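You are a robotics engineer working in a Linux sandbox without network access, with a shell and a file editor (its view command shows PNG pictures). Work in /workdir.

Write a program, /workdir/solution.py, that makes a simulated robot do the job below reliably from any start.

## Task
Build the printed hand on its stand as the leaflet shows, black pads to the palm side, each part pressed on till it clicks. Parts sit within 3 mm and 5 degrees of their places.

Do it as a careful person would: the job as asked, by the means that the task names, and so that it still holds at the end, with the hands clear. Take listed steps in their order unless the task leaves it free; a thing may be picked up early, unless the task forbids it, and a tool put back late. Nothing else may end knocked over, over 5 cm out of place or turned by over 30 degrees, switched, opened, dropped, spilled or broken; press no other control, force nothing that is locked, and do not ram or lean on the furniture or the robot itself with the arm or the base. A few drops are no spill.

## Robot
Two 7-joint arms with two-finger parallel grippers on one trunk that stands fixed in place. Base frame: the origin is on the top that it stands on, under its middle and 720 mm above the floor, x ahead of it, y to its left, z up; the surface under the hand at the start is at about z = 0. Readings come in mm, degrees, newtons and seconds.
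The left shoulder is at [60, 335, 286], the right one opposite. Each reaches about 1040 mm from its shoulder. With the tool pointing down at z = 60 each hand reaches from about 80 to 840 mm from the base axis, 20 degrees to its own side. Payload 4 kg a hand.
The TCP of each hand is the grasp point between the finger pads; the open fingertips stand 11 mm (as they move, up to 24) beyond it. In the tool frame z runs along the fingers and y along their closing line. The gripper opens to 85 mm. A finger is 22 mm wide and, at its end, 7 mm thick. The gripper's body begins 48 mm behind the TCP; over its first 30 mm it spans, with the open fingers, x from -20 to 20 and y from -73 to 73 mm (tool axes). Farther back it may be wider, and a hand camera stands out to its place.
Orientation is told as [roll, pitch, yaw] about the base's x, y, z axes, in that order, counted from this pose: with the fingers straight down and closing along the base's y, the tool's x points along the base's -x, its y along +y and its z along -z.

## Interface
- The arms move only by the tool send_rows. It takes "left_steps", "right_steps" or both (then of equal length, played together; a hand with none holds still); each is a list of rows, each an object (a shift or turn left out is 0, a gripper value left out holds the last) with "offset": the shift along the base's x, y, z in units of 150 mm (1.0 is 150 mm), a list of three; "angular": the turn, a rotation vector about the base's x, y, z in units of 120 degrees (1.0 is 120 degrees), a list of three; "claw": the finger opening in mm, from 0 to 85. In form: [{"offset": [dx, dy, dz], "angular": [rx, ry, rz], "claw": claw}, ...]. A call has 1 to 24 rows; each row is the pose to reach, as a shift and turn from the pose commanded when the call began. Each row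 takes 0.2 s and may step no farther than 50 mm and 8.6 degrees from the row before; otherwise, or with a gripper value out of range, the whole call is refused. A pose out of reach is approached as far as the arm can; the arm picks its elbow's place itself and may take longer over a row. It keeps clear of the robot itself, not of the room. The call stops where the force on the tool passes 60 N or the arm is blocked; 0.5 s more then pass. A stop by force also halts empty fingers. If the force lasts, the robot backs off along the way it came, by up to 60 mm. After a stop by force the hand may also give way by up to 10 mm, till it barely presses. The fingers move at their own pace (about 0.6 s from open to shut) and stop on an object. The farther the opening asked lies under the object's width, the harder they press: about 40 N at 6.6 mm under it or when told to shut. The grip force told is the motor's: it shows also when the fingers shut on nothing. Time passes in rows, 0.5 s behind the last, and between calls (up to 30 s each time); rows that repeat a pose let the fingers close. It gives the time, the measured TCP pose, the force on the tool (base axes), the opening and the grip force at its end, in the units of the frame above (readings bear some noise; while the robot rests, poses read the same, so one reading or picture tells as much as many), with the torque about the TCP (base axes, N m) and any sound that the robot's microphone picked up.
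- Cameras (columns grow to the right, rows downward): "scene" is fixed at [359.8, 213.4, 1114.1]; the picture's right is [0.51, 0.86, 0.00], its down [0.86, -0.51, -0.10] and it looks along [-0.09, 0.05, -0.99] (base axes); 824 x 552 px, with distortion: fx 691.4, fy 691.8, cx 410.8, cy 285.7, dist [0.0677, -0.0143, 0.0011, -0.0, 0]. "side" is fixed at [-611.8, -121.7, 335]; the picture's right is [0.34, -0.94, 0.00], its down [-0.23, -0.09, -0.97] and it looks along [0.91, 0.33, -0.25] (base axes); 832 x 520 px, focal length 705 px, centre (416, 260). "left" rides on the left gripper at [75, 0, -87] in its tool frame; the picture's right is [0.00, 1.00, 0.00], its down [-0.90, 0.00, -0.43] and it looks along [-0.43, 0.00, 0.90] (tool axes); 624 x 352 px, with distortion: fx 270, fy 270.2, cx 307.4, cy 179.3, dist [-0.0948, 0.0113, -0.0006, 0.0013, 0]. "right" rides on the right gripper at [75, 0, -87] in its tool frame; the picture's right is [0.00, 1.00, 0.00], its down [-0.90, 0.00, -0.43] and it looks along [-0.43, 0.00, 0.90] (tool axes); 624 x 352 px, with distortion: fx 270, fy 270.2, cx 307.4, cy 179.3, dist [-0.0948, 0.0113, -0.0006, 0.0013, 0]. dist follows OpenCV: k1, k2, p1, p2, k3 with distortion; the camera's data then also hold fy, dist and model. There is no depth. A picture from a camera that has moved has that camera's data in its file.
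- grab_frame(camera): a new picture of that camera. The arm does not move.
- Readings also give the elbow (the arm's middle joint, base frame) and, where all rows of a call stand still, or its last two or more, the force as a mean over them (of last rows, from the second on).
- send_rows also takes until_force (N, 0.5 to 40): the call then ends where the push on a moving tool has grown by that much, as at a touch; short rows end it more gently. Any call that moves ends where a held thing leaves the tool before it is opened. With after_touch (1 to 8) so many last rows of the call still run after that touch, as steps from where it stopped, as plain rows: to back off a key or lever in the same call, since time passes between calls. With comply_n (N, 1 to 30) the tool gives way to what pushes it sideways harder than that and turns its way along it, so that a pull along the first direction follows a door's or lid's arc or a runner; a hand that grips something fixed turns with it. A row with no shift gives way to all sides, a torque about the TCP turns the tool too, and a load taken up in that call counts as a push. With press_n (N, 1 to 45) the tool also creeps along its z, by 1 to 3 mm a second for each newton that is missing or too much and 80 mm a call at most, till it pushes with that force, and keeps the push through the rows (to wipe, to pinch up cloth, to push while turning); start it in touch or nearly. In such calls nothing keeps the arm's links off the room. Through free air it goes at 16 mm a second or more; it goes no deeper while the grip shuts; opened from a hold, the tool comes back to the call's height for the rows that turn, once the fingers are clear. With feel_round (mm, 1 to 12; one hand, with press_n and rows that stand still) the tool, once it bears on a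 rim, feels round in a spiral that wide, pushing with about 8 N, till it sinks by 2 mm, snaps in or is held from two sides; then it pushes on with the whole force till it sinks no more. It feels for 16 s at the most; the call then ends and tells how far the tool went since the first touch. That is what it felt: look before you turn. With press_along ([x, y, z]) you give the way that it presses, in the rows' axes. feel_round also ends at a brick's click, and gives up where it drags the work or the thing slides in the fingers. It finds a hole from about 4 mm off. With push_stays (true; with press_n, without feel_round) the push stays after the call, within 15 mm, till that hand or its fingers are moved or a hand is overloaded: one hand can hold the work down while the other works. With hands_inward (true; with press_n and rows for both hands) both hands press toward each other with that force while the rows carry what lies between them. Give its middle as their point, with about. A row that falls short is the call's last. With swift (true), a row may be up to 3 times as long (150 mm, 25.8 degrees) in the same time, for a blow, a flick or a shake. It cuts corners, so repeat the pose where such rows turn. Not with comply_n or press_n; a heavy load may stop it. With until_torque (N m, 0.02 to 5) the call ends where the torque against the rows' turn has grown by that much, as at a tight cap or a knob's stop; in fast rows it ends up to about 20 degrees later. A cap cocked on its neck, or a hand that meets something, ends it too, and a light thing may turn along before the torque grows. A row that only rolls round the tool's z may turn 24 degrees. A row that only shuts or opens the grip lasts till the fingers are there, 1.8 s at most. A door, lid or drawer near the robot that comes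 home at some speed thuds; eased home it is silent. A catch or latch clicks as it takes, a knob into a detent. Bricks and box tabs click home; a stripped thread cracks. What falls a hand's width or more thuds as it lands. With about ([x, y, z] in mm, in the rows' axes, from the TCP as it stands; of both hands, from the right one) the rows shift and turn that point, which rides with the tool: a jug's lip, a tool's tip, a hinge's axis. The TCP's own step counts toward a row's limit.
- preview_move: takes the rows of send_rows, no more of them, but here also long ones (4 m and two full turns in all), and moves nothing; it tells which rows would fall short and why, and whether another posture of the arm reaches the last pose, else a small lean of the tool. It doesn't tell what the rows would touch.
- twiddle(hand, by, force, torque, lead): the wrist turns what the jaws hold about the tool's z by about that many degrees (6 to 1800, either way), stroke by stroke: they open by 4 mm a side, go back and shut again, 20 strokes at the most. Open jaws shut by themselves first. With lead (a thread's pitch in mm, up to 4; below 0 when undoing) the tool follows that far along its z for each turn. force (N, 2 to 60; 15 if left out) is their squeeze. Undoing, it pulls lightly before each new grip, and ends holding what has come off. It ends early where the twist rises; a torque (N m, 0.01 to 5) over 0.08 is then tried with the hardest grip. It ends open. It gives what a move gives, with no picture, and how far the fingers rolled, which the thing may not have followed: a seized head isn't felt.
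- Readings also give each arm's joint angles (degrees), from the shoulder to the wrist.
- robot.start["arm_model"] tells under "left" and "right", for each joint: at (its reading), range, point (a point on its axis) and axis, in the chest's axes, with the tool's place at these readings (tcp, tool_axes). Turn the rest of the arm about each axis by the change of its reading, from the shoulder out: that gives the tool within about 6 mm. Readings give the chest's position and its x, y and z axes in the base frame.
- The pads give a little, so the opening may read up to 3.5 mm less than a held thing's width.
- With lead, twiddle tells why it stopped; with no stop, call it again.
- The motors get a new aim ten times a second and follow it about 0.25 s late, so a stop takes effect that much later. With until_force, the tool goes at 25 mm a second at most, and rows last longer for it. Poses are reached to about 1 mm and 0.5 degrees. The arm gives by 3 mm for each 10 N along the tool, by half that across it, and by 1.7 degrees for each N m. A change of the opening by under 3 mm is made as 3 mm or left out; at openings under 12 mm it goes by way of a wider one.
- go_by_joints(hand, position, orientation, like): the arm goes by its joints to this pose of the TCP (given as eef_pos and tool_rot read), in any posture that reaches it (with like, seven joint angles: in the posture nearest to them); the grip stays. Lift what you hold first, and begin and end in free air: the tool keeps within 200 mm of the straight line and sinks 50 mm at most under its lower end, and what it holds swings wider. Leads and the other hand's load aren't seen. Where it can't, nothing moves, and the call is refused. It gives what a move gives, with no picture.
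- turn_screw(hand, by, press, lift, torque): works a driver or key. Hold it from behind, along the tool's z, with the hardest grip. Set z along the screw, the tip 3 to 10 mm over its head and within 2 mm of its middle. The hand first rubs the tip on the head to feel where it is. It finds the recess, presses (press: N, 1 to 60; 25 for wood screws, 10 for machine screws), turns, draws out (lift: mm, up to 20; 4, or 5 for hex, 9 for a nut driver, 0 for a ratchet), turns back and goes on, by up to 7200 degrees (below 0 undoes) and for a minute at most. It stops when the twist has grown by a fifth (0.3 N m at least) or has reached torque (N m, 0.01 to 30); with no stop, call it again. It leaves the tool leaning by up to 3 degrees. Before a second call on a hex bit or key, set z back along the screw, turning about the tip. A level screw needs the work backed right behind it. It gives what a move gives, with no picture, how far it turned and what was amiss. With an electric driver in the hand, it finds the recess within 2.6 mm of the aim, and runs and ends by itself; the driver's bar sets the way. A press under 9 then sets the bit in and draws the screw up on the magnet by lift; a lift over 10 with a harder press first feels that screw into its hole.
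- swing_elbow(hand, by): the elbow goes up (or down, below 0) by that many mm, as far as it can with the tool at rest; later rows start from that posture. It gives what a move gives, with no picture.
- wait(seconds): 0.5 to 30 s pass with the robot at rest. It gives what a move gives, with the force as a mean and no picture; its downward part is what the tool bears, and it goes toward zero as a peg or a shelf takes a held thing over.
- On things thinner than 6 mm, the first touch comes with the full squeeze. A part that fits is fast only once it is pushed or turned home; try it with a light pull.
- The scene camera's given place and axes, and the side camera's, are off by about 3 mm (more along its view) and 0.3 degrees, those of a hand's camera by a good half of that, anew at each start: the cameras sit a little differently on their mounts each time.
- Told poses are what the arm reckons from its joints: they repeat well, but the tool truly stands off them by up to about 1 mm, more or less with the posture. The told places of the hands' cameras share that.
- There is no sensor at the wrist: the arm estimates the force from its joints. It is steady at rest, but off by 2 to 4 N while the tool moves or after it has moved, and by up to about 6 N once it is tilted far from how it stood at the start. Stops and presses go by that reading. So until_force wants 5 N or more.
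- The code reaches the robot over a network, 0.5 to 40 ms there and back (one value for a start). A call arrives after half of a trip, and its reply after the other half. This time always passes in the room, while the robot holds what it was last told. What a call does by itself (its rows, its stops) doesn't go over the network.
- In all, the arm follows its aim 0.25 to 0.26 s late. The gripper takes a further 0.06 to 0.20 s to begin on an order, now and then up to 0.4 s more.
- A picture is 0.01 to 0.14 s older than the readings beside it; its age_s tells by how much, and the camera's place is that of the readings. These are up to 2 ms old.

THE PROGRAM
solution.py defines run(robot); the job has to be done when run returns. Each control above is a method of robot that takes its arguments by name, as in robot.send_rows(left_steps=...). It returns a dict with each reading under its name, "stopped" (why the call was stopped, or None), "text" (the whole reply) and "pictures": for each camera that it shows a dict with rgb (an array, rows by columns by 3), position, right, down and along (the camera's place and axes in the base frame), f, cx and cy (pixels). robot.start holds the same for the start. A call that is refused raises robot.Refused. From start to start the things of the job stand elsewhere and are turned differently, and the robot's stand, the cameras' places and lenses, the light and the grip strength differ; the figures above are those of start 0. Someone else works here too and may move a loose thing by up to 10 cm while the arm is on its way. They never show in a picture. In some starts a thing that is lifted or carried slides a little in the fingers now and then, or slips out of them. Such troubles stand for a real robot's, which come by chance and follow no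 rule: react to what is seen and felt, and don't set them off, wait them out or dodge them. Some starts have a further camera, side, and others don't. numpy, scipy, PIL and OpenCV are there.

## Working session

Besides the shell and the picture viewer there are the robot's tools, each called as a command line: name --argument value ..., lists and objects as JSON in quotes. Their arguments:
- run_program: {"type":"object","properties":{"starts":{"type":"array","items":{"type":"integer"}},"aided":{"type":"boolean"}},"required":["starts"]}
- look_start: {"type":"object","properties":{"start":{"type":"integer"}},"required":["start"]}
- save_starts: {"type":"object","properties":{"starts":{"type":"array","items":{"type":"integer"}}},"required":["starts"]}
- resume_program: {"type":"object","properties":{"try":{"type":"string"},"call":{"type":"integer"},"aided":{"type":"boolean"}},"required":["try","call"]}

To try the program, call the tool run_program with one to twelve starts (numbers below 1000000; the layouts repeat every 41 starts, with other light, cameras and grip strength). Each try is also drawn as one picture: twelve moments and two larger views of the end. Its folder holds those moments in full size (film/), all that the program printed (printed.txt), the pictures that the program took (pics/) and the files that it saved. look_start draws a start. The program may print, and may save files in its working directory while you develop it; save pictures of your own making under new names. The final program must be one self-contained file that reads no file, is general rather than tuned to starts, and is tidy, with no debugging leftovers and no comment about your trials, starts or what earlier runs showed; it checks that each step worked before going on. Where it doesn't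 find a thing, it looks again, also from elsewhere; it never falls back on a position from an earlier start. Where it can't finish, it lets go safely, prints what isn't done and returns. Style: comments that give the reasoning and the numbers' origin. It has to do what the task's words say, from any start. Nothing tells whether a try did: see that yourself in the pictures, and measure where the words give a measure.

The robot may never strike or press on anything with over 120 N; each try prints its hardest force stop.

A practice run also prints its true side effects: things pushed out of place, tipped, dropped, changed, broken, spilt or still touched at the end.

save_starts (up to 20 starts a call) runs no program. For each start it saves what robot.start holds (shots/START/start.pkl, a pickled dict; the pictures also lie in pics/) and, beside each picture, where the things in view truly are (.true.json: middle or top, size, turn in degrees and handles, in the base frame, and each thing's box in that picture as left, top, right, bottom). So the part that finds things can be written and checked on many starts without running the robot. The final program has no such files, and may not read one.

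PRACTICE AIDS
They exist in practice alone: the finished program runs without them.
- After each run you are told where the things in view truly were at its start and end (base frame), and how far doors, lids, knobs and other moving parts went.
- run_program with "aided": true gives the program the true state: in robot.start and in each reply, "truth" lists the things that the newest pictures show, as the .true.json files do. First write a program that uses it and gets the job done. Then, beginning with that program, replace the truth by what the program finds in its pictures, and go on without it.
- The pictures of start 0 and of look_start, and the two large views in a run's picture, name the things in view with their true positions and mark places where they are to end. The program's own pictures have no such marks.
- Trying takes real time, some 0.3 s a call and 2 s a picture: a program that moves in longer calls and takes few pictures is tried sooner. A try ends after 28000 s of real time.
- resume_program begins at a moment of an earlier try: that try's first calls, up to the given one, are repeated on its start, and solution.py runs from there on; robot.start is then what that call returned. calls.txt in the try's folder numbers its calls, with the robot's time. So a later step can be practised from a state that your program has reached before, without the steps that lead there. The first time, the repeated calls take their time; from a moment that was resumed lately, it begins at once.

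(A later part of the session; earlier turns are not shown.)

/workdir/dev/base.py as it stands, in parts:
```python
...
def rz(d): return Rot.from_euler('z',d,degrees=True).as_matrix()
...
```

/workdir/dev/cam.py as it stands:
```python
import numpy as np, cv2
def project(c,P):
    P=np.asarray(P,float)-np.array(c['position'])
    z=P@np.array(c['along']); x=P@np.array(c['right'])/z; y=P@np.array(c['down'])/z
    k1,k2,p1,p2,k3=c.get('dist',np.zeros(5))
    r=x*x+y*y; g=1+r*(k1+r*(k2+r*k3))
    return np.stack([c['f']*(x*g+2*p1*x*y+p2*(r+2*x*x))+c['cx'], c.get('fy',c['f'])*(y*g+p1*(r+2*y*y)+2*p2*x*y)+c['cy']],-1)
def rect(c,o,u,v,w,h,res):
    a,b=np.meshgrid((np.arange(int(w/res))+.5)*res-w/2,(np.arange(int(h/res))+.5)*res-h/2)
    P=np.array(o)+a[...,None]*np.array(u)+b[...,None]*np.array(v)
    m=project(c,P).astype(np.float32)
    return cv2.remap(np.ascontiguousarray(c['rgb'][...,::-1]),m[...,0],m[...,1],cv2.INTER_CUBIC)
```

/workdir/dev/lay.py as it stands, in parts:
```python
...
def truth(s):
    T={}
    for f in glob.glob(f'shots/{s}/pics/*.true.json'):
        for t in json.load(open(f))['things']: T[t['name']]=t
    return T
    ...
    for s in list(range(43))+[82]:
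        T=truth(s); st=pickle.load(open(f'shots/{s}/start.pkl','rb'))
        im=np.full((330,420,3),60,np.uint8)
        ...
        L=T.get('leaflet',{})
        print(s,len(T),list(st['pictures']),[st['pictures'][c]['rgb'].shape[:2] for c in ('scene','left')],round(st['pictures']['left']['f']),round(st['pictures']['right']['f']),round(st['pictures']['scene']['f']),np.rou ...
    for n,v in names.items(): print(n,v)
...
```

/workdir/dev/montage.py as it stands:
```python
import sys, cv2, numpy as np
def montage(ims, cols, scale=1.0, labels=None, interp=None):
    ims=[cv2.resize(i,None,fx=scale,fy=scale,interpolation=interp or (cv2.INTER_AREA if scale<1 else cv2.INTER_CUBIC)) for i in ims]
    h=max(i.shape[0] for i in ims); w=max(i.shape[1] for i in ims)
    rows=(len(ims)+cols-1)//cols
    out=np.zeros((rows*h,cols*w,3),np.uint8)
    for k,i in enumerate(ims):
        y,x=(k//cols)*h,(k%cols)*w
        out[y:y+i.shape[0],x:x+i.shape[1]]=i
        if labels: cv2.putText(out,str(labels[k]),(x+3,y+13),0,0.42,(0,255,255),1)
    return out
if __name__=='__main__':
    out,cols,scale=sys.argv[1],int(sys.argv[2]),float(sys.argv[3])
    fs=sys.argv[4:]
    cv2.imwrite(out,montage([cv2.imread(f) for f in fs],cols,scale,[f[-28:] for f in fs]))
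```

run_program --starts '[6]' --aided true

```text
start 6: the program ran to its end; ended at 83 s after 31 calls; force stops 0; side effects: none; picture: runs/013_start6/film.png
truly, at the start (base frame, mm): white palm middle [175.0, 375.0, 47.0], turned -58.0 degrees; long yellow link middle [303.0, -303.0, 21.0], turned -16.0 degrees; long green link middle [292.0, 250.0, 25.0], turned 29.0 degrees; long blue link middle [274.0, -122.0, 26.0], turned -158.0 degrees; long orange link middle [153.0, -440.0, 24.0], turned 35.0 degrees; red thumb link middle [235.0, -76.0, 22.0], turned 162.0 degrees; short yellow link middle [409.0, -9.0, 16.0], turned -170.0 degrees; short green link middle [293.0, 182.0, 18.0], turned -65.0 degrees; short blue link middle [432.0, -297.0, 19.0], turned -177.0 degrees; short orange link middle [217.0, -290.0, 18.0], turned 31.0 degrees; red thumb tip middle [261.0, -362.0, 15.0], turned -52.0 degrees; yellow fingertip middle [222.0, -147.0, 12.0], turned -100.0 degrees; green fingertip middle [403.0, 181.0, 13.0], turned 28.0 degrees; blue fingertip middle [374.0, 255.0, 13.0], turned -69.0 degrees; orange fingertip middle [386.0, 67.0, 13.0], turned 49.0 degrees; leaflet middle [549.0, 51.0, 133.0], turned -90.0 degrees
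truly, at the end (base frame, mm): white palm middle [175.0, 375.0, 47.0], turned -58.0 degrees; long yellow link middle [303.0, -303.0, 21.0], turned -16.0 degrees; long green link middle [292.0, 250.0, 25.0], turned 29.0 degrees; long blue link middle [274.0, -122.0, 26.0], turned -158.0 degrees; long orange link middle [153.0, -440.0, 24.0], turned 35.0 degrees; red thumb link middle [235.0, -76.0, 22.0], turned 162.0 degrees; short yellow link middle [409.0, -9.0, 16.0], turned -170.0 degrees; short green link middle [293.0, 182.0, 18.0], turned -65.0 degrees; short blue link middle [432.0, -297.0, 19.0], turned -177.0 degrees; short orange link middle [217.0, -290.0, 18.0], turned 31.0 degrees; red thumb tip middle [261.0, -362.0, 15.0], turned -52.0 degrees; yellow fingertip middle [222.0, -147.0, 12.0], turned -100.0 degrees; green fingertip middle [403.0, 181.0, 13.0], turned 28.0 degrees; blue fingertip middle [374.0, 255.0, 13.0], turned -69.0 degrees; orange fingertip middle [386.0, 67.0, 13.0], turned 49.0 degrees
```

```bash
cd /workdir; tail -4 runs/013_start6/out.txt | cut -c1-250; cat > dev/t8.py <<'E'
import sys; sys.path.insert(0,'dev')
from lay import *; from cam import *; from base import *
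log=pickle.load(open('runs/013_start6/log.pkl','rb'))
def grid(im,w,h,res,step,z0):
    for a in range(-400,1000,step):
        x=int((a+w/2)/res); cv2.putText(im,str(a),(x-8,20),0,.3,(0,0,255))
        for b in range(-400,1000,step):
            y=int((h/2-(b-z0))/res); cv2.circle(im,(x,y),1,(255,0,255),-1)
        y=int((h/2-(a-z0))/res); cv2.putText(im,str(a),(2,y+4),0,.35,(0,0,255))
    return im
A=[];B=[]
for tag,cam,r,l in log:
    c=r['pictures'][cam]
    p=np.array(l['left_eef_pos'])
    if tag=='g':
        im=rect(c,p+[0,0,100],rz(-10)@[1,0,0],[0,0,-1],240,280,.6)
        A.append(grid((255*(im/255.)**.55).astype(np.uint8),240,280,.6,20,100))
    else: B.append(cv2.resize(c['rgb'][::-1,::-1,::-1],None,fx=.854,fy=.854))
a=montage([A[1],A[3],A[4],A[5]],4,1); b=montage(B,3,1)
cv2.imwrite('v/m.png',np.vstack([a[:,:1599],b[:,:1599]]))
E
python3 dev/t8.py
```

```text
J [-14.   8.   0.  62.  43.  95. 114.] True r 61.1 err [ 0.3 -0.4  0.5] [-0.1  0.1  0.1] F [-2.2, 3.4, 0.6] w 85.3 0.0 q [-17.   8.  -3.  62.  44.  95. 114.] 
J [ -27.  -10.    0.  116.  152. -133.  150.] False r 75.9 err [-0. -0.  0.] [ 0.2 -0.1 -0.2] F [2.1, 1.6, -1.1] w 85.3 0.1 q [  56.  -28.   54.  117.  145. -112.  113.] 
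swing l 80.7 err [0. 0. 0.] [0. 0. 0.] F [0.9, -1.8, -1.1] w 85.3 0.0 q [-129.   36. -105.  106.   35.   85.   -2.] {'left hand out of reach, approached as far as the arm can': 'row 1'}
swing l 83.0 err [0. 0. 0.] [0. 0. 0.] F [1.1, -0.5, -2.3] w 85.3 0.2 q [-129.    6.  -71.  106.    6.   72.   36.] {'left hand out of reach, approached as far as the arm can': 'row 1'}
```

View /workdir/v/m.png

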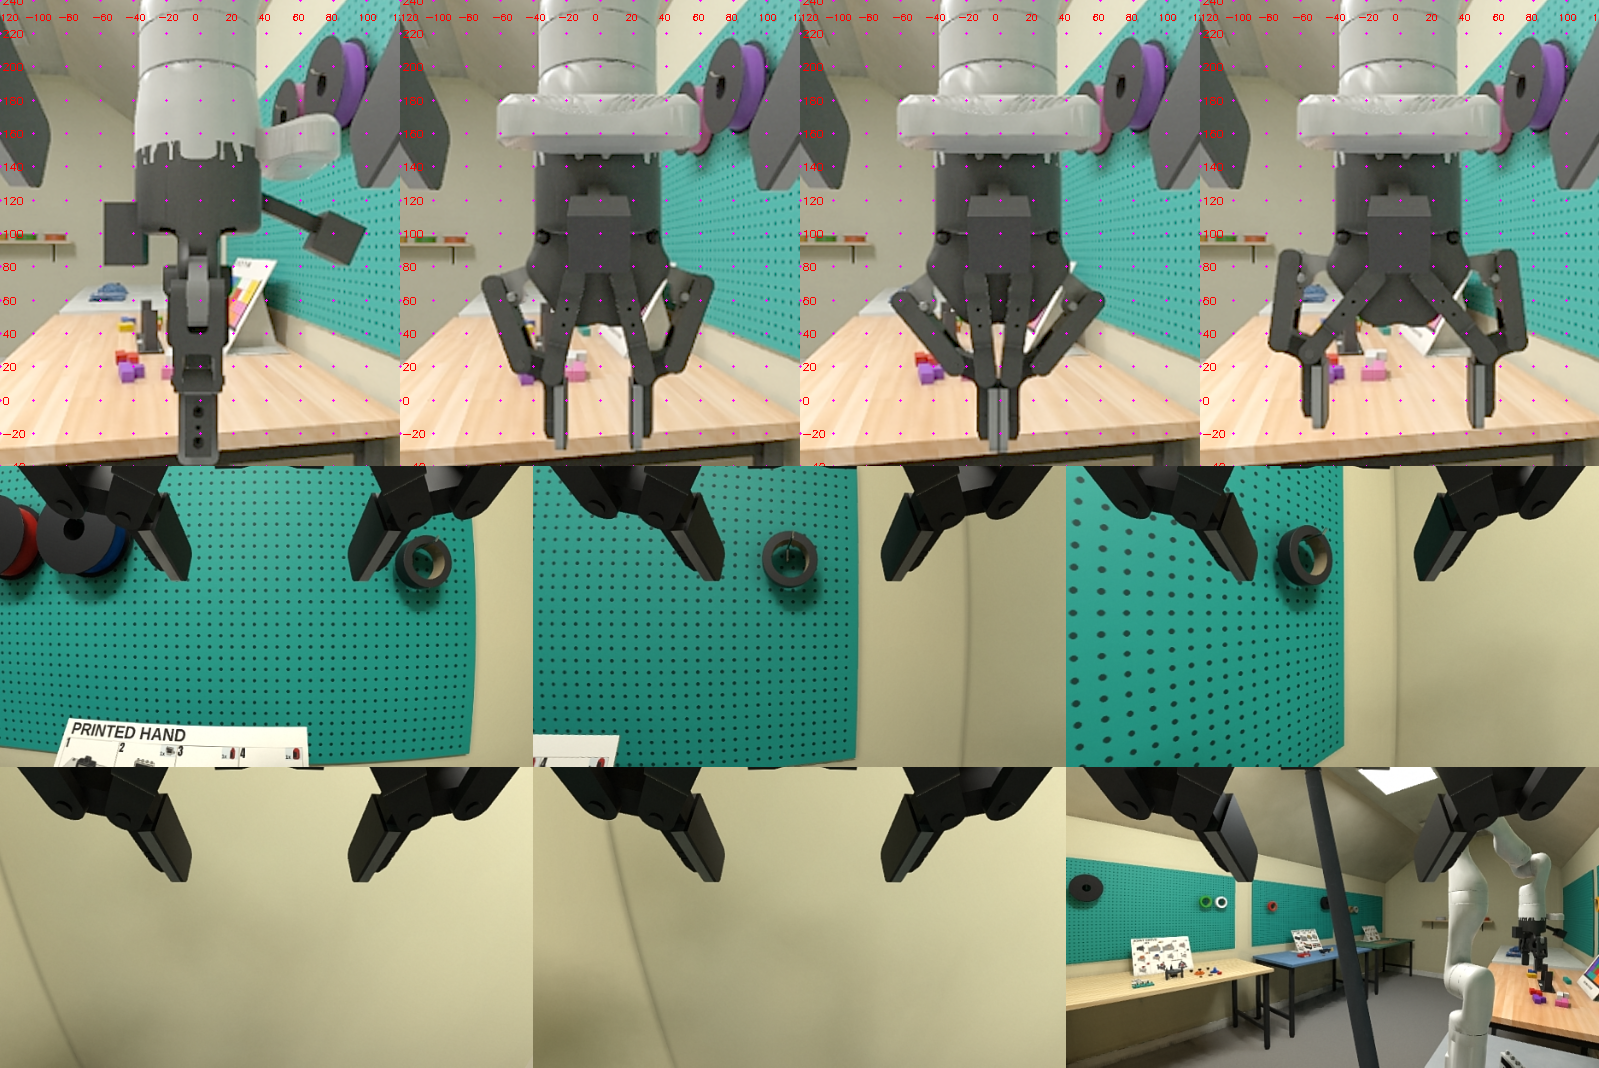

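```bash
cd /workdir && cat >> dev/cam.py <<'E'
def ray(c,uv):
    K=np.array([[c['f'],0,c['cx']],[0,c.get('fy',c['f']),c['cy']],[0,0,1]])
    x,y=cv2.undistortPoints(np.array([[uv]],float),K,np.array(c.get('dist',np.zeros(5)),float))[0,0]
    d=np.array(c['along'])+x*np.array(c['right'])+y*np.array(c['down']); return np.array(c['position']),d/np.linalg.norm(d)
def meet(rays):
    A=sum(np.eye(3)-np.outer(d,d) for o,d in rays); b=sum((np.eye(3)-np.outer(d,d))@o for o,d in rays)
    return np.linalg.solve(A,b)
E
cat > dev/t9.py <<'E'
import sys; sys.path.insert(0,'dev')
from lay import *; from cam import *; from base import *
log=pickle.load(open('runs/013_start6/log.pkl','rb'))
W=[r['pictures'][cam] for tag,cam,r,l in log if tag=='wall']
R=lambda k,x,y: ray(W[k],(623-x/.854,351-y/.854))
print('board',meet([R(0,469,287),R(1,323,293),R(2,277,279)]),'tape',meet([R(0,426,98),R(1,257,93),R(2,243,90)]))
o,d=R(1,436,150); print('corner',[o+d*(x-o[0])/d[0] for x in (760,800)])
for uv in [(74,62),(74,108)]:
    o,d=R(0,*uv); print('spool',[o+d*(x-o[0])/d[0] for x in (660,700)])
def find_stand(c):
    res=2.; im=rect(c,[300,0,10],[1,0,0],[0,1,0],700,1300,res).astype(np.float32).max(2)
    g=np.log(im+15); best=[]
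    u,v=np.meshgrid((np.arange(81)-40)*res,(np.arange(81)-40)*res)
    for a in range(0,180,4):
        x=u*np.cos(np.radians(a))+v*np.sin(np.radians(a)); y=-u*np.sin(np.radians(a))+v*np.cos(np.radians(a))
        T=.5*((abs(x)<65)&(abs(y)<45))-1.7*((abs(x)<30)&(abs(y)<19))
        m=cv2.matchTemplate(g,cv2.GaussianBlur(T.astype(np.float32),(0,0),1),cv2.TM_CCOEFF_NORMED)
        j,i=np.unravel_index(m.argmax(),m.shape); best.append((m[j,i],300-350+(i+40.5)*res,-650+(j+40.5)*res,a-180))
    return max(best)
out={}
for s in range(41):
    st=pickle.load(open(f'shots/{s}/start.pkl','rb')); b=find_stand(st['pictures']['scene']); L=truth(s)['leaflet']
    out[s]=[float(x) for x in b[1:]]
    print(s,np.round(b,2),np.round(rz(-b[3])@(np.array(L['centre'])-[b[1],b[2],0]))[:2],L['yaw']-b[3],end=' | ' if s%2==0 else '\n')
json.dump(out,open('dev/stands.json','w'))
def grid(im,w,h,res,step,z0):
    for a in range(-400,1000,step):
        x=int((a+w/2)/res); cv2.putText(im,str(a),(x-8,20),0,.3,(0,0,255))
        for b in range(-400,1000,step):
            y=int((h/2-(b-z0))/res); cv2.circle(im,(x,y),1,(255,0,255),-1)
        y=int((h/2-(a-z0))/res); cv2.putText(im,str(a),(2,y+4),0,.35,(0,0,255))
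    return im
P=lambda s,c:pickle.load(open(f'shots/{s}/start.pkl','rb'))['pictures'][c]
print(P(6,'side')['position'],P(3,'scene')['position'],P(19,'scene')['position'])
print('head',meet([ray(P(3,'scene'),(355,440)),ray(P(2,'scene'),(40,490))]))
ims=[grid(rect(W[5],[0,0,500],[1,0,0],[0,0,-1],800,1000,2),800,1000,2,100,500),
 grid(rect(P(6,'side'),[0,0,150],[1,0,0],[0,0,-1],300,375,.75),300,375,.75,50,150),
 grid(rect(P(5,'scene'),[0,0,100],[1,0,0],[0,-1,0],300,375,.75),300,375,.75,50,0),
 grid(rect(P(6,'side'),[60,330,150],[1,0,0],[0,0,-1],300,375,.75),300,375,.75,50,150)]
cv2.imwrite('v/m.png',montage(ims,4,1))
E
python3 dev/t9.py
```

```text
board [ 751.1  -605.     92.93] tape [ 697.91 -431.98  557.69]
corner [array([ 760.  , -945.75,  445.37]), array([ 800.  , -989.08,  444.98])]
spool [array([660.  , 301.46, 623.17]), array([700.  , 338.83, 639.25])]
spool [array([660.  , 296.67, 528.06]), array([700.  , 333.59, 535.31])]
0 [   0.81  293.    199.   -132.  ] [-84. 273.] -7.0 | 1 [   0.82  289.    195.   -136.  ] [-138.  273.] -18.0
2 [   0.83  273.   -149.    -92.  ] [ -4. 295.] 9.0 | 3 [   0.85  273.   -251.    -92.  ] [112. 255.] 2.0
4 [   0.86  275.   -249.    -92.  ] [-45. 253.] 7.0 | 5 [   0.88  267.   -141.    -92.  ] [117. 277.] 2.0
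6 [  0.87 271.    59.   -92.  ] [ -2. 278.] 2.0 | 7 [   0.83  269.   -149.    -88.  ] [ 10. 291.] -10.0
8 [  0.79 225.   251.   -92.  ] [ 22. 275.] 7.0 | 9 [   0.82  295.    205.   -136.  ] [-23. 277.] 7.0
10 [  0.8 223.  203.  -92. ] [ 55. 289.] 8.0 | 11 [  0.87 267.   201.   -88.  ] [-79. 283.] -1.0
12 [  0.88 267.    47.   -92.  ] [ 33. 270.] 3.0 | 13 [   0.83  295.   -271.    -44.  ] [-27. 295.] 8.0
14 [   0.83  297.    199.   -136.  ] [  9. 274.] -2.0 | 15 [   0.83  277.   -153.    -92.  ] [-121.  251.] -4.0
16 [  0.86 267.    61.   -92.  ] [-61. 294.] 4.0 | 17 [   0.83  289.    199.   -132.  ] [ 11. 298.] 5.0
18 [  0.86 271.   249.   -92.  ] [-41. 242.] 6.0 | 19 [  0.82 223.   103.   -92.  ] [-12. 282.] -5.0
20 [   0.86  275.   -151.    -92.  ] [ 81. 271.] 3.0 | 21 [  0.84 271.    47.   -92.  ] [  3. 276.] -8.0
22 [   0.87  221.   -101.    -92.  ] [-57. 282.] 9.0 | 23 [   0.85  299.    197.   -136.  ] [-48. 213.] -1.0
24 [   0.85  297.   -269.    -44.  ] [ 59. 281.] 4.0 | 25 [   0.83  305.    197.   -136.  ] [ 37. 277.] 14.0
26 [   0.86  231.    125.   -136.  ] [-45. 245.] -5.0 | 27 [  0.85 263.   147.   -88.  ] [121. 274.] -10.0
28 [  0.87 223.   103.   -92.  ] [-66. 253.] 5.0 | 29 [  0.86 219.    99.   -92.  ] [  3. 266.] 3.0
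30 [   0.88  221.   -105.    -92.  ] [-32. 294.] -11.0 | 31 [   0.85  221.   -195.    -44.  ] [ 56. 266.] 2.0
32 [  0.83 283.   159.   -88.  ] [ -2. 240.] -11.0 | 33 [   0.81  297.   -265.    -44.  ] [ 90. 239.] -5.0
34 [  0.83 223.   211.   -88.  ] [ 83. 270.] -2.0 | 35 [  0.86 219.   101.   -92.  ] [-16. 276.] 8.0
36 [   0.84  289.    201.   -136.  ] [ -8. 279.] 7.0 | 37 [   0.84  301.    195.   -136.  ] [ 71. 283.] 11.0
38 [   0.84  293.   -201.    -44.  ] [ 81. 289.] 2.0 | 39 [   0.8  263.  -151.   -88. ] [ 66. 297.] 12.0
40 [  0.85 265.    51.   -92.  ] [-102.  280.] -2.0 | [424.3 874.8 426.4] [-223.7    0.7 1431.8] [-100.7  154.3 1247.3]
head [-129.87  -15.3   852.54]
```

View /workdir/v/m.png

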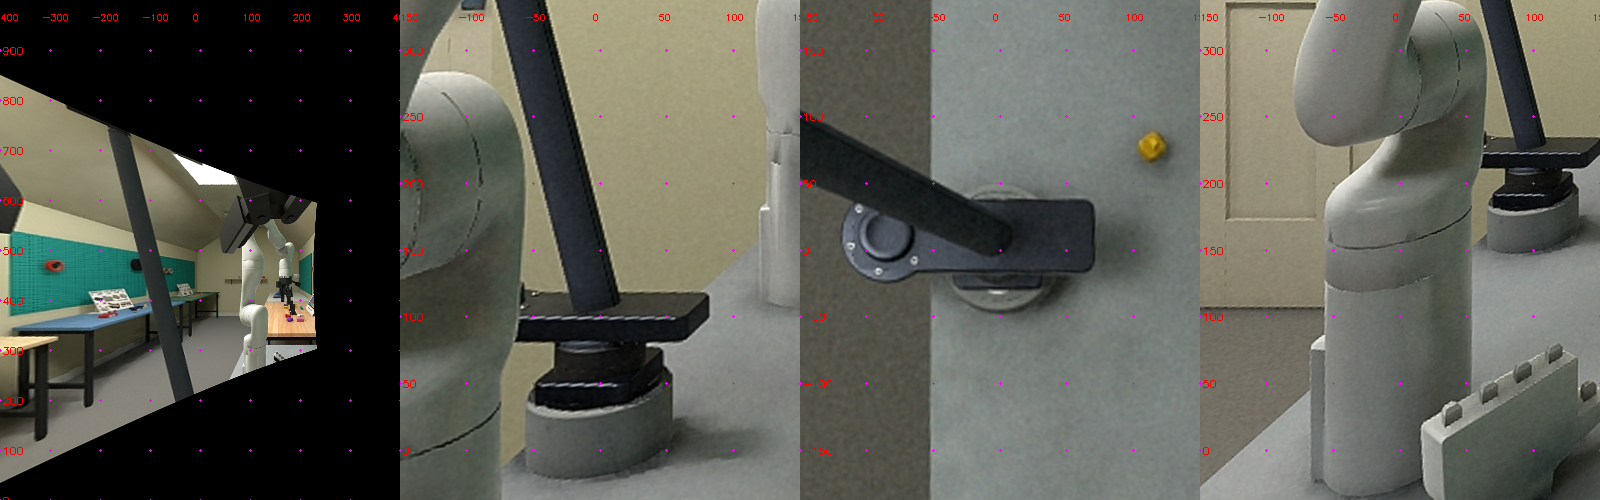

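```bash
cd /workdir && mkdir -p src
python3 - <<'E'
import pickle,numpy as np
for s in list(range(43))+[82]:
    st=pickle.load(open(f'shots/{s}/start.pkl','rb'))
    for h in('left','right'):
        q=np.array(st[h+'_joint angles'])
        if abs(q[2])>60 or abs(q[6])>155 or q[1]<-10 or q[3]<50: print(s,h[0],np.round(q).astype(int).tolist(),np.round(st[h+'_eef_pos']).astype(int).tolist())
E
cat > src/a_model.py <<'E'
"""Builds the printed hand on its stand, in the leaflet's order.

The fixed camera finds the stand, the leaflet and most parts. The hand cameras
are calibrated on the stand and then tell the parts apart and find their pads.
Each part is gripped across its pad, measured in the fingers and pressed on
till it clicks. A part that can't be gripped that way where it is (too near the
robot, hemmed in, fallen over) is first stood on a free spot of the table.

Lengths are in mm, angles in degrees, forces in N; poses are 4 x 4 matrices.
"""
import itertools
from collections import namedtuple

import cv2
import numpy as np
from scipy.optimize import least_squares
from scipy.spatial.transform import Rotation


class Setback(Exception):
    """A step didn't work; it is worth looking afresh and trying again."""


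# ---------------------------------------------------------------------- poses

def shift(x=0.0, y=0.0, z=0.0):
    pose = np.eye(4)
    pose[:3, 3] = x, y, z
    return pose


def spin(vector):
    pose = np.eye(4)
    pose[:3, :3] = cv2.Rodrigues(np.radians(np.asarray(vector, float)))[0]
    return pose


def spin_of(pose):
    return Rotation.from_matrix(pose[..., :3, :3]).as_rotvec(degrees=True)


def flat(x=0.0, y=0.0, yaw=0.0):
    return shift(x, y) @ spin([0, 0, yaw])


def yaw_of(pose):
    return np.degrees(np.arctan2(pose[..., 1, 0], pose[..., 0, 0]))


def wrap(angle):
    return (angle + 180) % 360 - 180


def moved(pose, points):
    """Points (n, 3) carried by one pose or by a stack of poses."""
    return np.asarray(points) @ np.swapaxes(pose[..., :3, :3], -1, -2) + pose[..., None, :3, 3]


def between(start, goal, share):
    pose = spin(share * spin_of(goal @ inverse(start))) @ start
    pose[:3, 3] = start[:3, 3] + share * (goal[:3, 3] - start[:3, 3])
    return pose


def length(vectors):
    return np.linalg.norm(vectors, axis=-1)


def unit(vectors):
    return vectors / np.maximum(length(vectors), 1e-9)[..., None]


inverse = np.linalg.inv
DOWN = np.diag([-1.0, 1.0, -1.0, 1.0])      # the tool at roll = pitch = yaw = 0


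# ------------------------------------------------------------------ obstacles

Solid = namedtuple("Solid", "pose half skin")     # a box, grown all round by its skin


def box(pose, low, high, skin=0.0):
    low, high = np.array(low, float), np.array(high, float)
    return Solid(pose @ shift(*(low + high) / 2), (high - low) / 2, skin)


def rod(start, end, radius):
    along = np.array(end, float) - start
    pose = shift(*start)
    pose[:3, :3] = Rotation.align_vectors([unit(along)], [[0, 0, 1]])[0].as_matrix()
    return box(pose, (0, 0, 0), (0, 0, length(along)), radius)


def distance(points, solids):
    """How far each point is from the nearest solid; below zero inside one."""
    points = np.asarray(points, np.float32)
    columns = np.ascontiguousarray(points.reshape(-1, 3).T)
    nearest = np.full(columns.shape[1], 1e4, np.float32)
    for pose, half, skin in solids:
        pose = pose.astype(np.float32)
        out = np.abs(pose[:3, :3].T @ (columns - pose[:3, 3:])) - half.astype(np.float32)[:, None]
        gap = np.sqrt((np.maximum(out, 0) ** 2).sum(0)) + np.minimum(out.max(0), 0)
        nearest = np.minimum(nearest, gap - np.float32(skin))
    return nearest.reshape(points.shape[:-1])


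def trunk_solids(skin):
    """The mast between the arms: foot, cross plate, leaning tube and head (measured)."""
    base = np.eye(4)
    return [rod((0, 0, 0), (0, 0, 45), 50 + skin),
            box(base, (-115, -28, 85), (74, 28, 112), skin),
            rod((0, 0, 110), (-170, 0, 760), 20 + skin),
            box(base, (-260, -100, 740), (-80, 100, 920), skin)]


# The stand is screwed to the bench, so the furniture is told in its frame: x to
# the thumb's side, y away from the PALM SIDE label. All measured in pictures.
TABLE_LOW, TABLE_HIGH = np.array([-650, -330]), np.array([650, 470])
SEAT_HEIGHT = 26.0                  # top of the stand's black block
LEAFLET_SIZE = 420, 193, 265        # width, depth and height of the sloping board


def wall_solids(stand):
    """Pegboard wall, the spools hanging on it and the side wall, with 35 mm to spare."""
    return [box(stand, (-2000, 478, -100), (2000, 900, 2000), 35),
            box(stand, (-700, 390, 490), (560, 900, 900), 20),
            box(stand, (1010, -2000, -100), (1500, 2000, 2000), 35)]


def stand_solids(stand, skin):
    return [box(stand, (-65, -45, 0), (65, 45, 8), skin),
            box(stand, (-30, -18, 0), (30, 18, SEAT_HEIGHT), skin),
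            box(stand, (-11, -7, 0), (11, 7, 41), skin)]


def leaflet_solids(leaflet, skin):
    """The sloping board, and three steps that fill the room of its prop."""
    w, d, h = np.array(LEAFLET_SIZE) / 2
    board = leaflet @ shift(z=h) @ spin([np.degrees(np.arctan2(h, d)), 0, 0])
    return ([box(board, (-w, -np.hypot(d, h), -4), (w, np.hypot(d, h), 1), skin)]
            + [box(leaflet, (-w + 40, (2 * k - 1) * d, 0), (w - 40, d, 2 * k * h), skin)
               for k in (0.15, 0.4, 0.7)])


def gripper_balls(opening):
    """Balls (x, y, z, radius) in the tool frame that fill out the hand, as measured."""
    y = opening / 2
    # The fingers swing on 57 mm links, so their tips draw back as they open.
    tip = min(24.0, np.sqrt(57.2 ** 2 - (y - 4.9) ** 2) - 32)
    finger = [(x, y + 3.5, tip - 3.5, 3.8) for x in (-7.5, 0, 7.5)]
    finger += [(x, y + 6.5, tip - z, 6.5) for x in (-4.5, 4.5) for z in (12, 22, 32)]
    finger += [(x, y + 8, tip - 45, 8) for x in (-11, 11)]
    finger += [(0, y + 20, tip - 51, 14), (0, 42 + y / 2, tip - 68, 15), (0, 60, tip - 90, 16),
               (0, 8 + y / 2, -48, 19), (0, 20, -72, 22), (63, 28, -152, 23)]
    middle = [(0, 0, -z, 40) for z in range(112, 290, 32)]
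    middle += [(82, 0, -97, 23), (55, 0, -110, 13), (63, 0, -152, 23), (-43, 0, -100, 23)]
    return np.array(finger + [(x, -y, z, r) for x, y, z, r in finger] + middle, float)


# ---------------------------------------------------------------------- parts
# A part's frame lies in the mouth of its socket: z up, x to the thumb's side,
# the black pad towards -y. Sizes were measured in close pictures.

PEG = 10.0          # height of the small pegs
HALF = 9.5          # half the width of a link or fingertip
PAD_MIDDLE = 13.0   # the grip's middle, beyond the TCP: 11 mm short of the fingers' ends

# A convex piece of a thing's picture. Its rim is brighter inside (sign 1), darker (-1) or
# either (0), doesn't show within the pieces in `hidden`, and only shows from the side `facing`.
Piece = namedtuple("Piece", "corners sign hidden facing", defaults=((), None))
Grip = namedtuple("Grip", "tool width lean direct")     # `tool` is told in the part's frame


def ring(half_x, half_y, z):
    """A square with rounded corners (a superellipse of the fourth degree)."""
    angle = np.radians(np.arange(0, 360, 15))
    radius = (np.cos(angle) ** 4 + np.sin(angle) ** 4) ** -0.25
    return np.c_[half_x * radius * np.cos(angle), half_y * radius * np.sin(angle), 0 * angle + z]


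def corners(xs, ys, zs):
    return np.array(list(itertools.product(xs, ys, zs)), float)


def grip_at(x, z, yaw, lean):
    return shift(x, 0, z) @ spin([0, 0, yaw]) @ spin([0, lean, 0]) @ DOWN @ shift(z=-PAD_MIDDLE)


class Part:
    """A link or a fingertip, and what is known of it."""

    def __init__(self, name, colour, step, seat, height, pegged):
        self.name, self.colour, self.step = name, colour, step
        self.seat = seat                # where it belongs, in the stand's frame
        self.height = height
        self.top = height - PEG if pegged else height
        self.pose = None                # None while it isn't found
        self.sure = False               # whether its kind, place and pad side are settled
        self.built = False
        self.pieces = self.outline()
        self.grips = self.ways_to_grip()

    def outline(self):
        if self.top == self.height:
            dome = [ring(9.1 * np.cos(a), 9.1 * np.cos(a), self.top - 10 * (1 - np.sin(a)))
                    for a in np.radians([0, 25, 50, 75])]
            return [Piece(np.vstack([ring(HALF, HALF, 0)] + dome), 1)]
        body = np.vstack([ring(HALF, HALF, 0), ring(9, 9, self.top - 1.3), ring(7.7, 7.7, self.top)])
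        key = np.array([(-5.2, 3.7), (5.2, 3.7), (3.2, -3.7), (-3.2, -3.7)])
        peg = np.vstack([np.c_[key * size, np.full(4, self.top + z)]
                         for size, z in ((1, 0), (1, PEG - 2.5), (0.68, PEG))])
        return [Piece(body, 1, [peg]), Piece(peg, 1, [body])]

    def ways_to_grip(self):
        """Only an upright grip across the pad fits between the built fingers."""
        grips = []
        for yaw, lean in itertools.product((0, 180, 90, 270), (0, 15, -15, 30, -30, 45, -45, 58)):
            # The fingers' lowest corner stays 3 mm above the part's foot.
            lowest = 3 + 11 * (np.cos(np.radians(lean)) + abs(np.sin(np.radians(lean))))
            grips.append(Grip(grip_at(0, max(self.top - 9, lowest) if self.top < self.height
                                      else lowest, yaw, lean),
                              2 * HALF, lean, lean == 0 and yaw % 180 == 0))
        return grips

    def solids(self, skin):
        if not self.sure:       # any part of that colour, standing or lying
            return [box(shift(*self.pose[:2, 3]), (-4, -4, 0), (4, 4, 44), 9 + skin)]
        solids = [box(self.pose, (-4.5, -4.5, 3), (4.5, 4.5, self.top - 4), 5 + skin)]
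        if self.top < self.height:
            solids.append(box(self.pose, (-5.2, -3.7, self.top), (5.2, 3.7, self.height), skin))
        return solids

    def balls(self):
        return np.array([(0, 0, z, 11) for z in np.linspace(8, self.height - 10, 3)])

    def middle(self, pose=None):
        return moved(self.pose if pose is None else pose, [(0, 0, self.top / 2)])[0]


class Palm(Part):
    """The palm: a slab 26 mm thick on a narrow wrist, with a ledge for the thumb."""
    TOP, LEDGE = 84.0, 40.0

    def __init__(self):
        super().__init__("palm", "white", 2, shift(z=SEAT_HEIGHT), self.TOP + PEG, True)

    def outline(self):
        """Its upward faces are brighter than what is round them; its pads are black."""
        body = corners((-47, 48), (-14, 14), (self.LEDGE - 1, self.TOP))
        return [Piece(corners((-47, 47), (-13, 13), [self.TOP]), 1),
                Piece(corners((47, 75), (-13, 13), [self.LEDGE]), 1, [body]),
                Piece(corners((-38, 38), [-13.5], (60, 77)), -1, facing=(0, -1, 0))]

    def ways_to_grip(self):
        """Pressing on wants a grip over the socket; corner grips only serve to fetch it."""
        ways = [(0, 0), (0, 15), (0, -15), (25, 0), (-25, 0)]
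        ways += [(33 * side, lean * side) for side in (1, -1) for lean in (20, 40, 60)]
        return [Grip(grip_at(x, self.TOP - 13, yaw, lean if yaw == 0 else -lean), 26, lean, x == 0)
                for x, lean in ways for yaw in (0, 180)]

    def solids(self, skin):
        if not self.sure:
            return [box(self.pose, (-75, -13, 0), (75, 13, self.height), 8 + skin)]
        return ([box(self.pose, (-47, -13, 0), (47, 13, self.TOP), skin),
                 box(self.pose, (47, -13, 20), (75, 13, self.LEDGE), skin),
                 box(self.pose, (-41, -4, self.TOP), (41, 4, self.height), skin),
                 box(self.pose, (58, -4, self.LEDGE), (69, 4, self.LEDGE + PEG), skin)])

    def balls(self):
        return np.array([(x, 0, z, 18) for z, xs in ((14, (-14, 14)), (42, (-32, 0, 32)),
                                                     (36, [60]), (72, (-34, 0, 34))) for x in xs])


def parts_of_the_hand():
    """All parts with the leaflet's step numbers; its step 1 is the stand itself."""
    parts = [Palm()]
    ledge = SEAT_HEIGHT + Palm.LEDGE
    parts.append(Part("thumb link", "red", 3, shift(63.7, 0, ledge), 44, True))
    parts.append(Part("thumb tip", "red", 4, shift(63.7, 0, ledge + parts[-1].top), 29, False))
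    # Per finger: its peg along the palm; the heights of long link, short link and tip.
    for colour, x, heights in (("orange", 36, (48, 35, 25)), ("blue", 12, (52, 38, 26)),
                               ("green", -12, (49, 36, 25)), ("yellow", -36, (41, 31, 23))):
        z = SEAT_HEIGHT + Palm.TOP
        names = f"long {colour} link", f"short {colour} link", f"{colour} fingertip"
        for step, name, height in zip((5, 6, 7), names, heights):
            parts.append(Part(name, colour, step, shift(x, 0, z), height, step < 7))
            z += parts[-1].top
    return sorted(parts, key=lambda part: part.step)
E
cat > src/b_arm.py <<'E'
# ----------------------------------------------------------------------- arms

ROW_MM, ROW_DEGREES = 45.0, 8.2     # a little under what one row may step
JOINT_SPARE = np.array([8, 8, 8, 2.5, 8, 4, 8])     # the elbow's stop limits the near reach


class Arm:
    """One arm: its kinematics, and the calls that move it."""

    def __init__(self, robot, side):
        self.robot, self.side = robot, side
        model = robot.start["arm_model"][side]
        chest = shift(*robot.start["chest position"])
        chest[:3, :3] = np.transpose(robot.start["chest axes"])
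        self.zero, self.limits = np.array(model["at"]), np.array(model["range"])
        self.points = moved(chest, model["point"])
        self.axes = unit(np.array(model["axis"]) @ chest[:3, :3].T)
        tool = shift(*model["tcp"])
        tool[:3, :3] = Rotation.from_matrix(np.transpose(model["tool_axes"])).as_matrix()
        self.tool = chest @ tool
        self.base = self.points[0] * (1, 1, 0)
        self.mount = np.eye(4)      # how the hand camera truly sits on its told place
        self.stand = None           # the stand where this arm's own readings put it
        self.held, self.hold = None, None       # the part in the fingers; its pose in the tool
        self.sounds = []
        self.read(robot.start)
        self.aim = self.pose        # the pose last commanded, which rows count from

    def read(self, reply):
        self.pose = shift(*reply[self.side + "_eef_pos"])
        turned = Rotation.from_euler("xyz", reply[self.side + "_tool_rot"], degrees=True)
        self.pose[:3, :3] = turned.as_matrix() @ DOWN[:3, :3]
        self.joints = np.array(reply[self.side + "_joint angles"], float)
        self.opening = reply[self.side + "_grip_width"]
        if reply.get("heard"):
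            self.sounds.append(str(reply["heard"]))

    # Kinematics, each for a stack of postures or poses at once.

    def forward(self, joints):
        """Tool poses, and a point on each joint's axis and its direction."""
        frames = np.tile(np.eye(4), (len(joints), 1, 1))
        points, axes = [], []
        for angle, point, axis in zip(np.radians(joints - self.zero).T, self.points, self.axes):
            points.append(frames[:, :3, :3] @ point + frames[:, :3, 3])
            axes.append(frames[:, :3, :3] @ axis)
            step = np.tile(np.eye(4), (len(joints), 1, 1))
            step[:, :3, :3] = Rotation.from_rotvec(angle[:, None] * axis).as_matrix()
            step[:, :3, 3] = point - step[:, :3, :3] @ point
            frames = frames @ step
        return frames @ self.tool, np.stack(points, 1), np.stack(axes, 1)

    def follow(self, joints, goals, rounds=2):
        """The postures that rows lead to: the robot moves its joints as little as it can."""
        for turn in range(rounds + 1):
            tools, points, axes = self.forward(joints)
            # 300 mm count as much as one radian.
            miss = np.c_[(goals - tools)[:, :3, 3] / 300,
                         np.radians(spin_of(goals[:, :3, :3] @ tools[:, :3, :3].transpose(0, 2, 1)))]
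            if turn == rounds:
                break
            slopes = np.concatenate([np.cross(axes, tools[:, None, :3, 3] - points) / 300, axes], 2)
            normal = slopes.transpose(0, 2, 1) @ slopes + 1e-4 * np.eye(6)
            change = np.degrees(slopes @ np.linalg.solve(normal, miss[..., None]))[..., 0]
            joints = joints + change / np.maximum(1, np.abs(change).max(1, keepdims=True) / 20)
        inside = (joints > self.limits[:, 0] + JOINT_SPARE) & (joints < self.limits[:, 1] - JOINT_SPARE)
        # Under 18 degrees at the elbow the arm is all but stretched out.
        return joints, inside.all(1) & (length(miss) < 0.01) & (joints[:, 3] > 18)

    def polar(self, poses):
        """Poses as bearing, radius and height about the arm's base, wrist twist and lean (two)."""
        out = poses[:, :3, 3] - self.base
        bearing = np.degrees(np.arctan2(out[:, 1], out[:, 0]))
        axes = Rotation.from_euler("z", -bearing[:, None], degrees=True).as_matrix() @ poses[:, :3, :3]
        lean = (unit(np.cross([0, 0, -1], axes[:, :, 2]))
                * np.arccos(np.clip(-axes[:, 2, 2], -1, 1))[:, None])
        twist = yaw_of(Rotation.from_rotvec(-lean).as_matrix() @ axes)
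        return np.c_[bearing, length(out[:, :2]), out[:, 2], twist, np.degrees(lean[:, :2])]

    def unpolar(self, polar):
        about = Rotation.from_euler("z", polar[:, :1], degrees=True)
        lean = Rotation.from_rotvec(np.c_[polar[:, 4:], 0 * polar[:, 0]], degrees=True)
        twist = Rotation.from_euler("z", polar[:, 3:4] + 180, degrees=True)
        poses = np.tile(np.eye(4), (len(polar), 1, 1))
        poses[:, :3, :3] = (about * lean * twist).as_matrix() @ DOWN[:3, :3]
        poses[:, :3, 3] = self.base + about.apply(polar[:, [1, 1, 2]] * (1, 0, 1))
        return poses

    def posture(self, goals):
        """Elbow-up postures for these poses, and which of the poses are in reach."""
        polar = self.polar(goals)
        hand = self.axes[0, 2]      # the two arms count their joints as mirror images
        joints = np.tile([0.0, 25, 0, 95, 0, 60, 0], (len(goals), 1))
        joints[:, 0], joints[:, 6] = hand * polar[:, 0], hand * polar[:, 3]
        first = self.polar(self.forward(joints)[0])
        first[:, [0, 3]] = polar[:, [0, 3]]
        for share in np.linspace(0, 1, 7):
            joints, good = self.follow(joints, self.unpolar(first + share * (polar - first)),
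                                       4 if share == 1 else 1)
        return joints, good & (np.abs(polar[:, [0, 3]]) < 167).all(1)

    def link_balls(self, joints):
        """Balls along the upper arm (clear of its own shoulder) and the forearm."""
        points = self.forward(joints)[1]
        shoulder, elbow, wrist = points[:, 1], points[:, 3], points[:, 5]
        middles = [shoulder + k * (elbow - shoulder) for k in (0.45, 0.6, 0.8, 1)]
        middles += [elbow + k * (wrist - elbow) for k in (0.25, 0.5, 0.75, 1)]
        return np.stack(middles, 1), np.array([50, 50, 58, 74, 56, 46, 46, 56])

    def solids(self, skin, joints=None):
        """The moving links as obstacles, for the other arm or for a line of sight."""
        tools, points, _ = self.forward((self.joints if joints is None else joints)[None])
        tool, (shoulder, elbow, wrist) = tools[0], points[0, [1, 3, 5]]
        return [rod(shoulder, elbow, 64 + skin), rod(elbow, wrist, 58 + skin),
                rod(wrist, moved(tool, [(0, 0, -110)])[0], 42 + skin),
                box(tool, (-20, -73, -100), (20, 73, 24), skin),
                box(tool, (-58, -48, -172), (100, 48, -80), skin)]

    def pillar(self, skin):
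        """The fixed column, its connector box behind, and the shoulder on top."""
        return [rod(self.base, self.base + (0, 0, 250), 47 + skin),
                box(shift(*self.base), (-68, -35, 0), (0, 35, 108), skin),
                rod(self.base + (0, 0, 265), self.base + (0, 0, 286), 68 + skin)]

    # Moving.

    def line(self, goal, start=None, step=ROW_MM):
        start = self.aim if start is None else start
        rows = max(length((goal - start)[:3, 3]) / step,
                   length(spin_of(goal @ inverse(start))) / ROW_DEGREES, 1)
        return [between(start, goal, k) for k in np.linspace(0, 1, int(np.ceil(rows)) + 1)[1:]]

    def send(self, poses, opening=None, **options):
        """Runs through the poses, one a row. Tells why it ended early, if it did."""
        for first in range(0, len(poses), 24):
            rows = [{"offset": ((pose - self.aim)[:3, 3] / 150).tolist(),
                     "angular": (spin_of(pose @ inverse(self.aim)) / 120).tolist()}
                    for pose in poses[first:first + 24]]
            if opening is not None:
                rows[0]["claw"] = float(opening)
            reply = self.robot.send_rows(**{self.side + "_steps": rows}, **options)
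            self.read(reply)
            ended = reply["stopped"] or next((key for key in reply if "out of reach" in key), None)
            last = poses[first:first + 24][-1]
            if ended or "press_n" in options:
                self.aim = self.pose
                return ended
            # Each move ends some 0.4 mm off by chance. Leaning a little towards the readings
            # averages that out, and with it what was lost of the aim at the last stop.
            if last is not self.aim:
                self.aim = between(last, self.pose, 0.3)
        return None

    def move(self, poses, opening=None):
        ended = self.send(poses, opening)
        if ended:
            raise Setback(ended)

    def touch(self, goal, force):
        """Goes slowly towards the goal; tells whether it met something on the way."""
        ended = self.send(self.line(goal, step=5), until_force=force)
        if ended and "as much as was asked" not in ended:
            raise Setback(ended)
        return bool(ended)

    def press(self, force, seconds, **options):
        """Pushes straight down, whichever way the tool leans."""
        return self.send([self.aim] * round(seconds * 5), press_n=force, press_along=[0, 0, -1],
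                         **options)

    def fingers(self, opening):
        self.send([self.aim], opening)

    def repose(self, joints):
        """Takes up another posture with the tool at the same pose."""
        turned = Rotation.from_matrix((self.aim @ DOWN)[:3, :3]).as_euler("xyz", degrees=True)
        try:
            self.read(self.robot.go_by_joints(hand=self.side, position=self.aim[:3, 3].tolist(),
                                              orientation=turned.tolist(), like=joints.tolist()))
        except self.robot.Refused:
            self.read(self.robot.swing_elbow(hand=self.side, by=300))
        self.aim = self.pose
E
```

```text
2 r [121, -44, 80, 103, 43, 88, 133] [426, -337, 278]
3 l [36, 47, -10, 38, 7, 96, 138] [540, -56, 301]
4 l [49, 37, 8, 44, -5, 99, 137] [453, -76, 360]
5 r [110, -37, 75, 98, 35, 92, 143] [402, -367, 332]
7 l [29, 44, -19, 46, 13, 91, 137] [543, -30, 286]
12 l [-50, 36, -84, 99, 36, 79, 140] [440, 320, 268]
22 l [30, 36, -31, 50, 18, 98, 127] [458, -42, 360]
28 l [32, 22, 67, 85, -20, 86, -145] [467, 425, 338]
29 l [27, 22, 52, 82, -17, 85, -156] [495, 386, 334]
30 r [-34, 36, -73, 92, 35, 78, 137] [477, -261, 259]
31 l [35, 42, 0, 44, 0, 94, 145] [543, -14, 314]
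32 l [27, 14, 48, 86, -10, 85, -159] [452, 395, 353]
38 r [9, 5, 33, 99, -3, 77, -156] [384, -450, 323]
```

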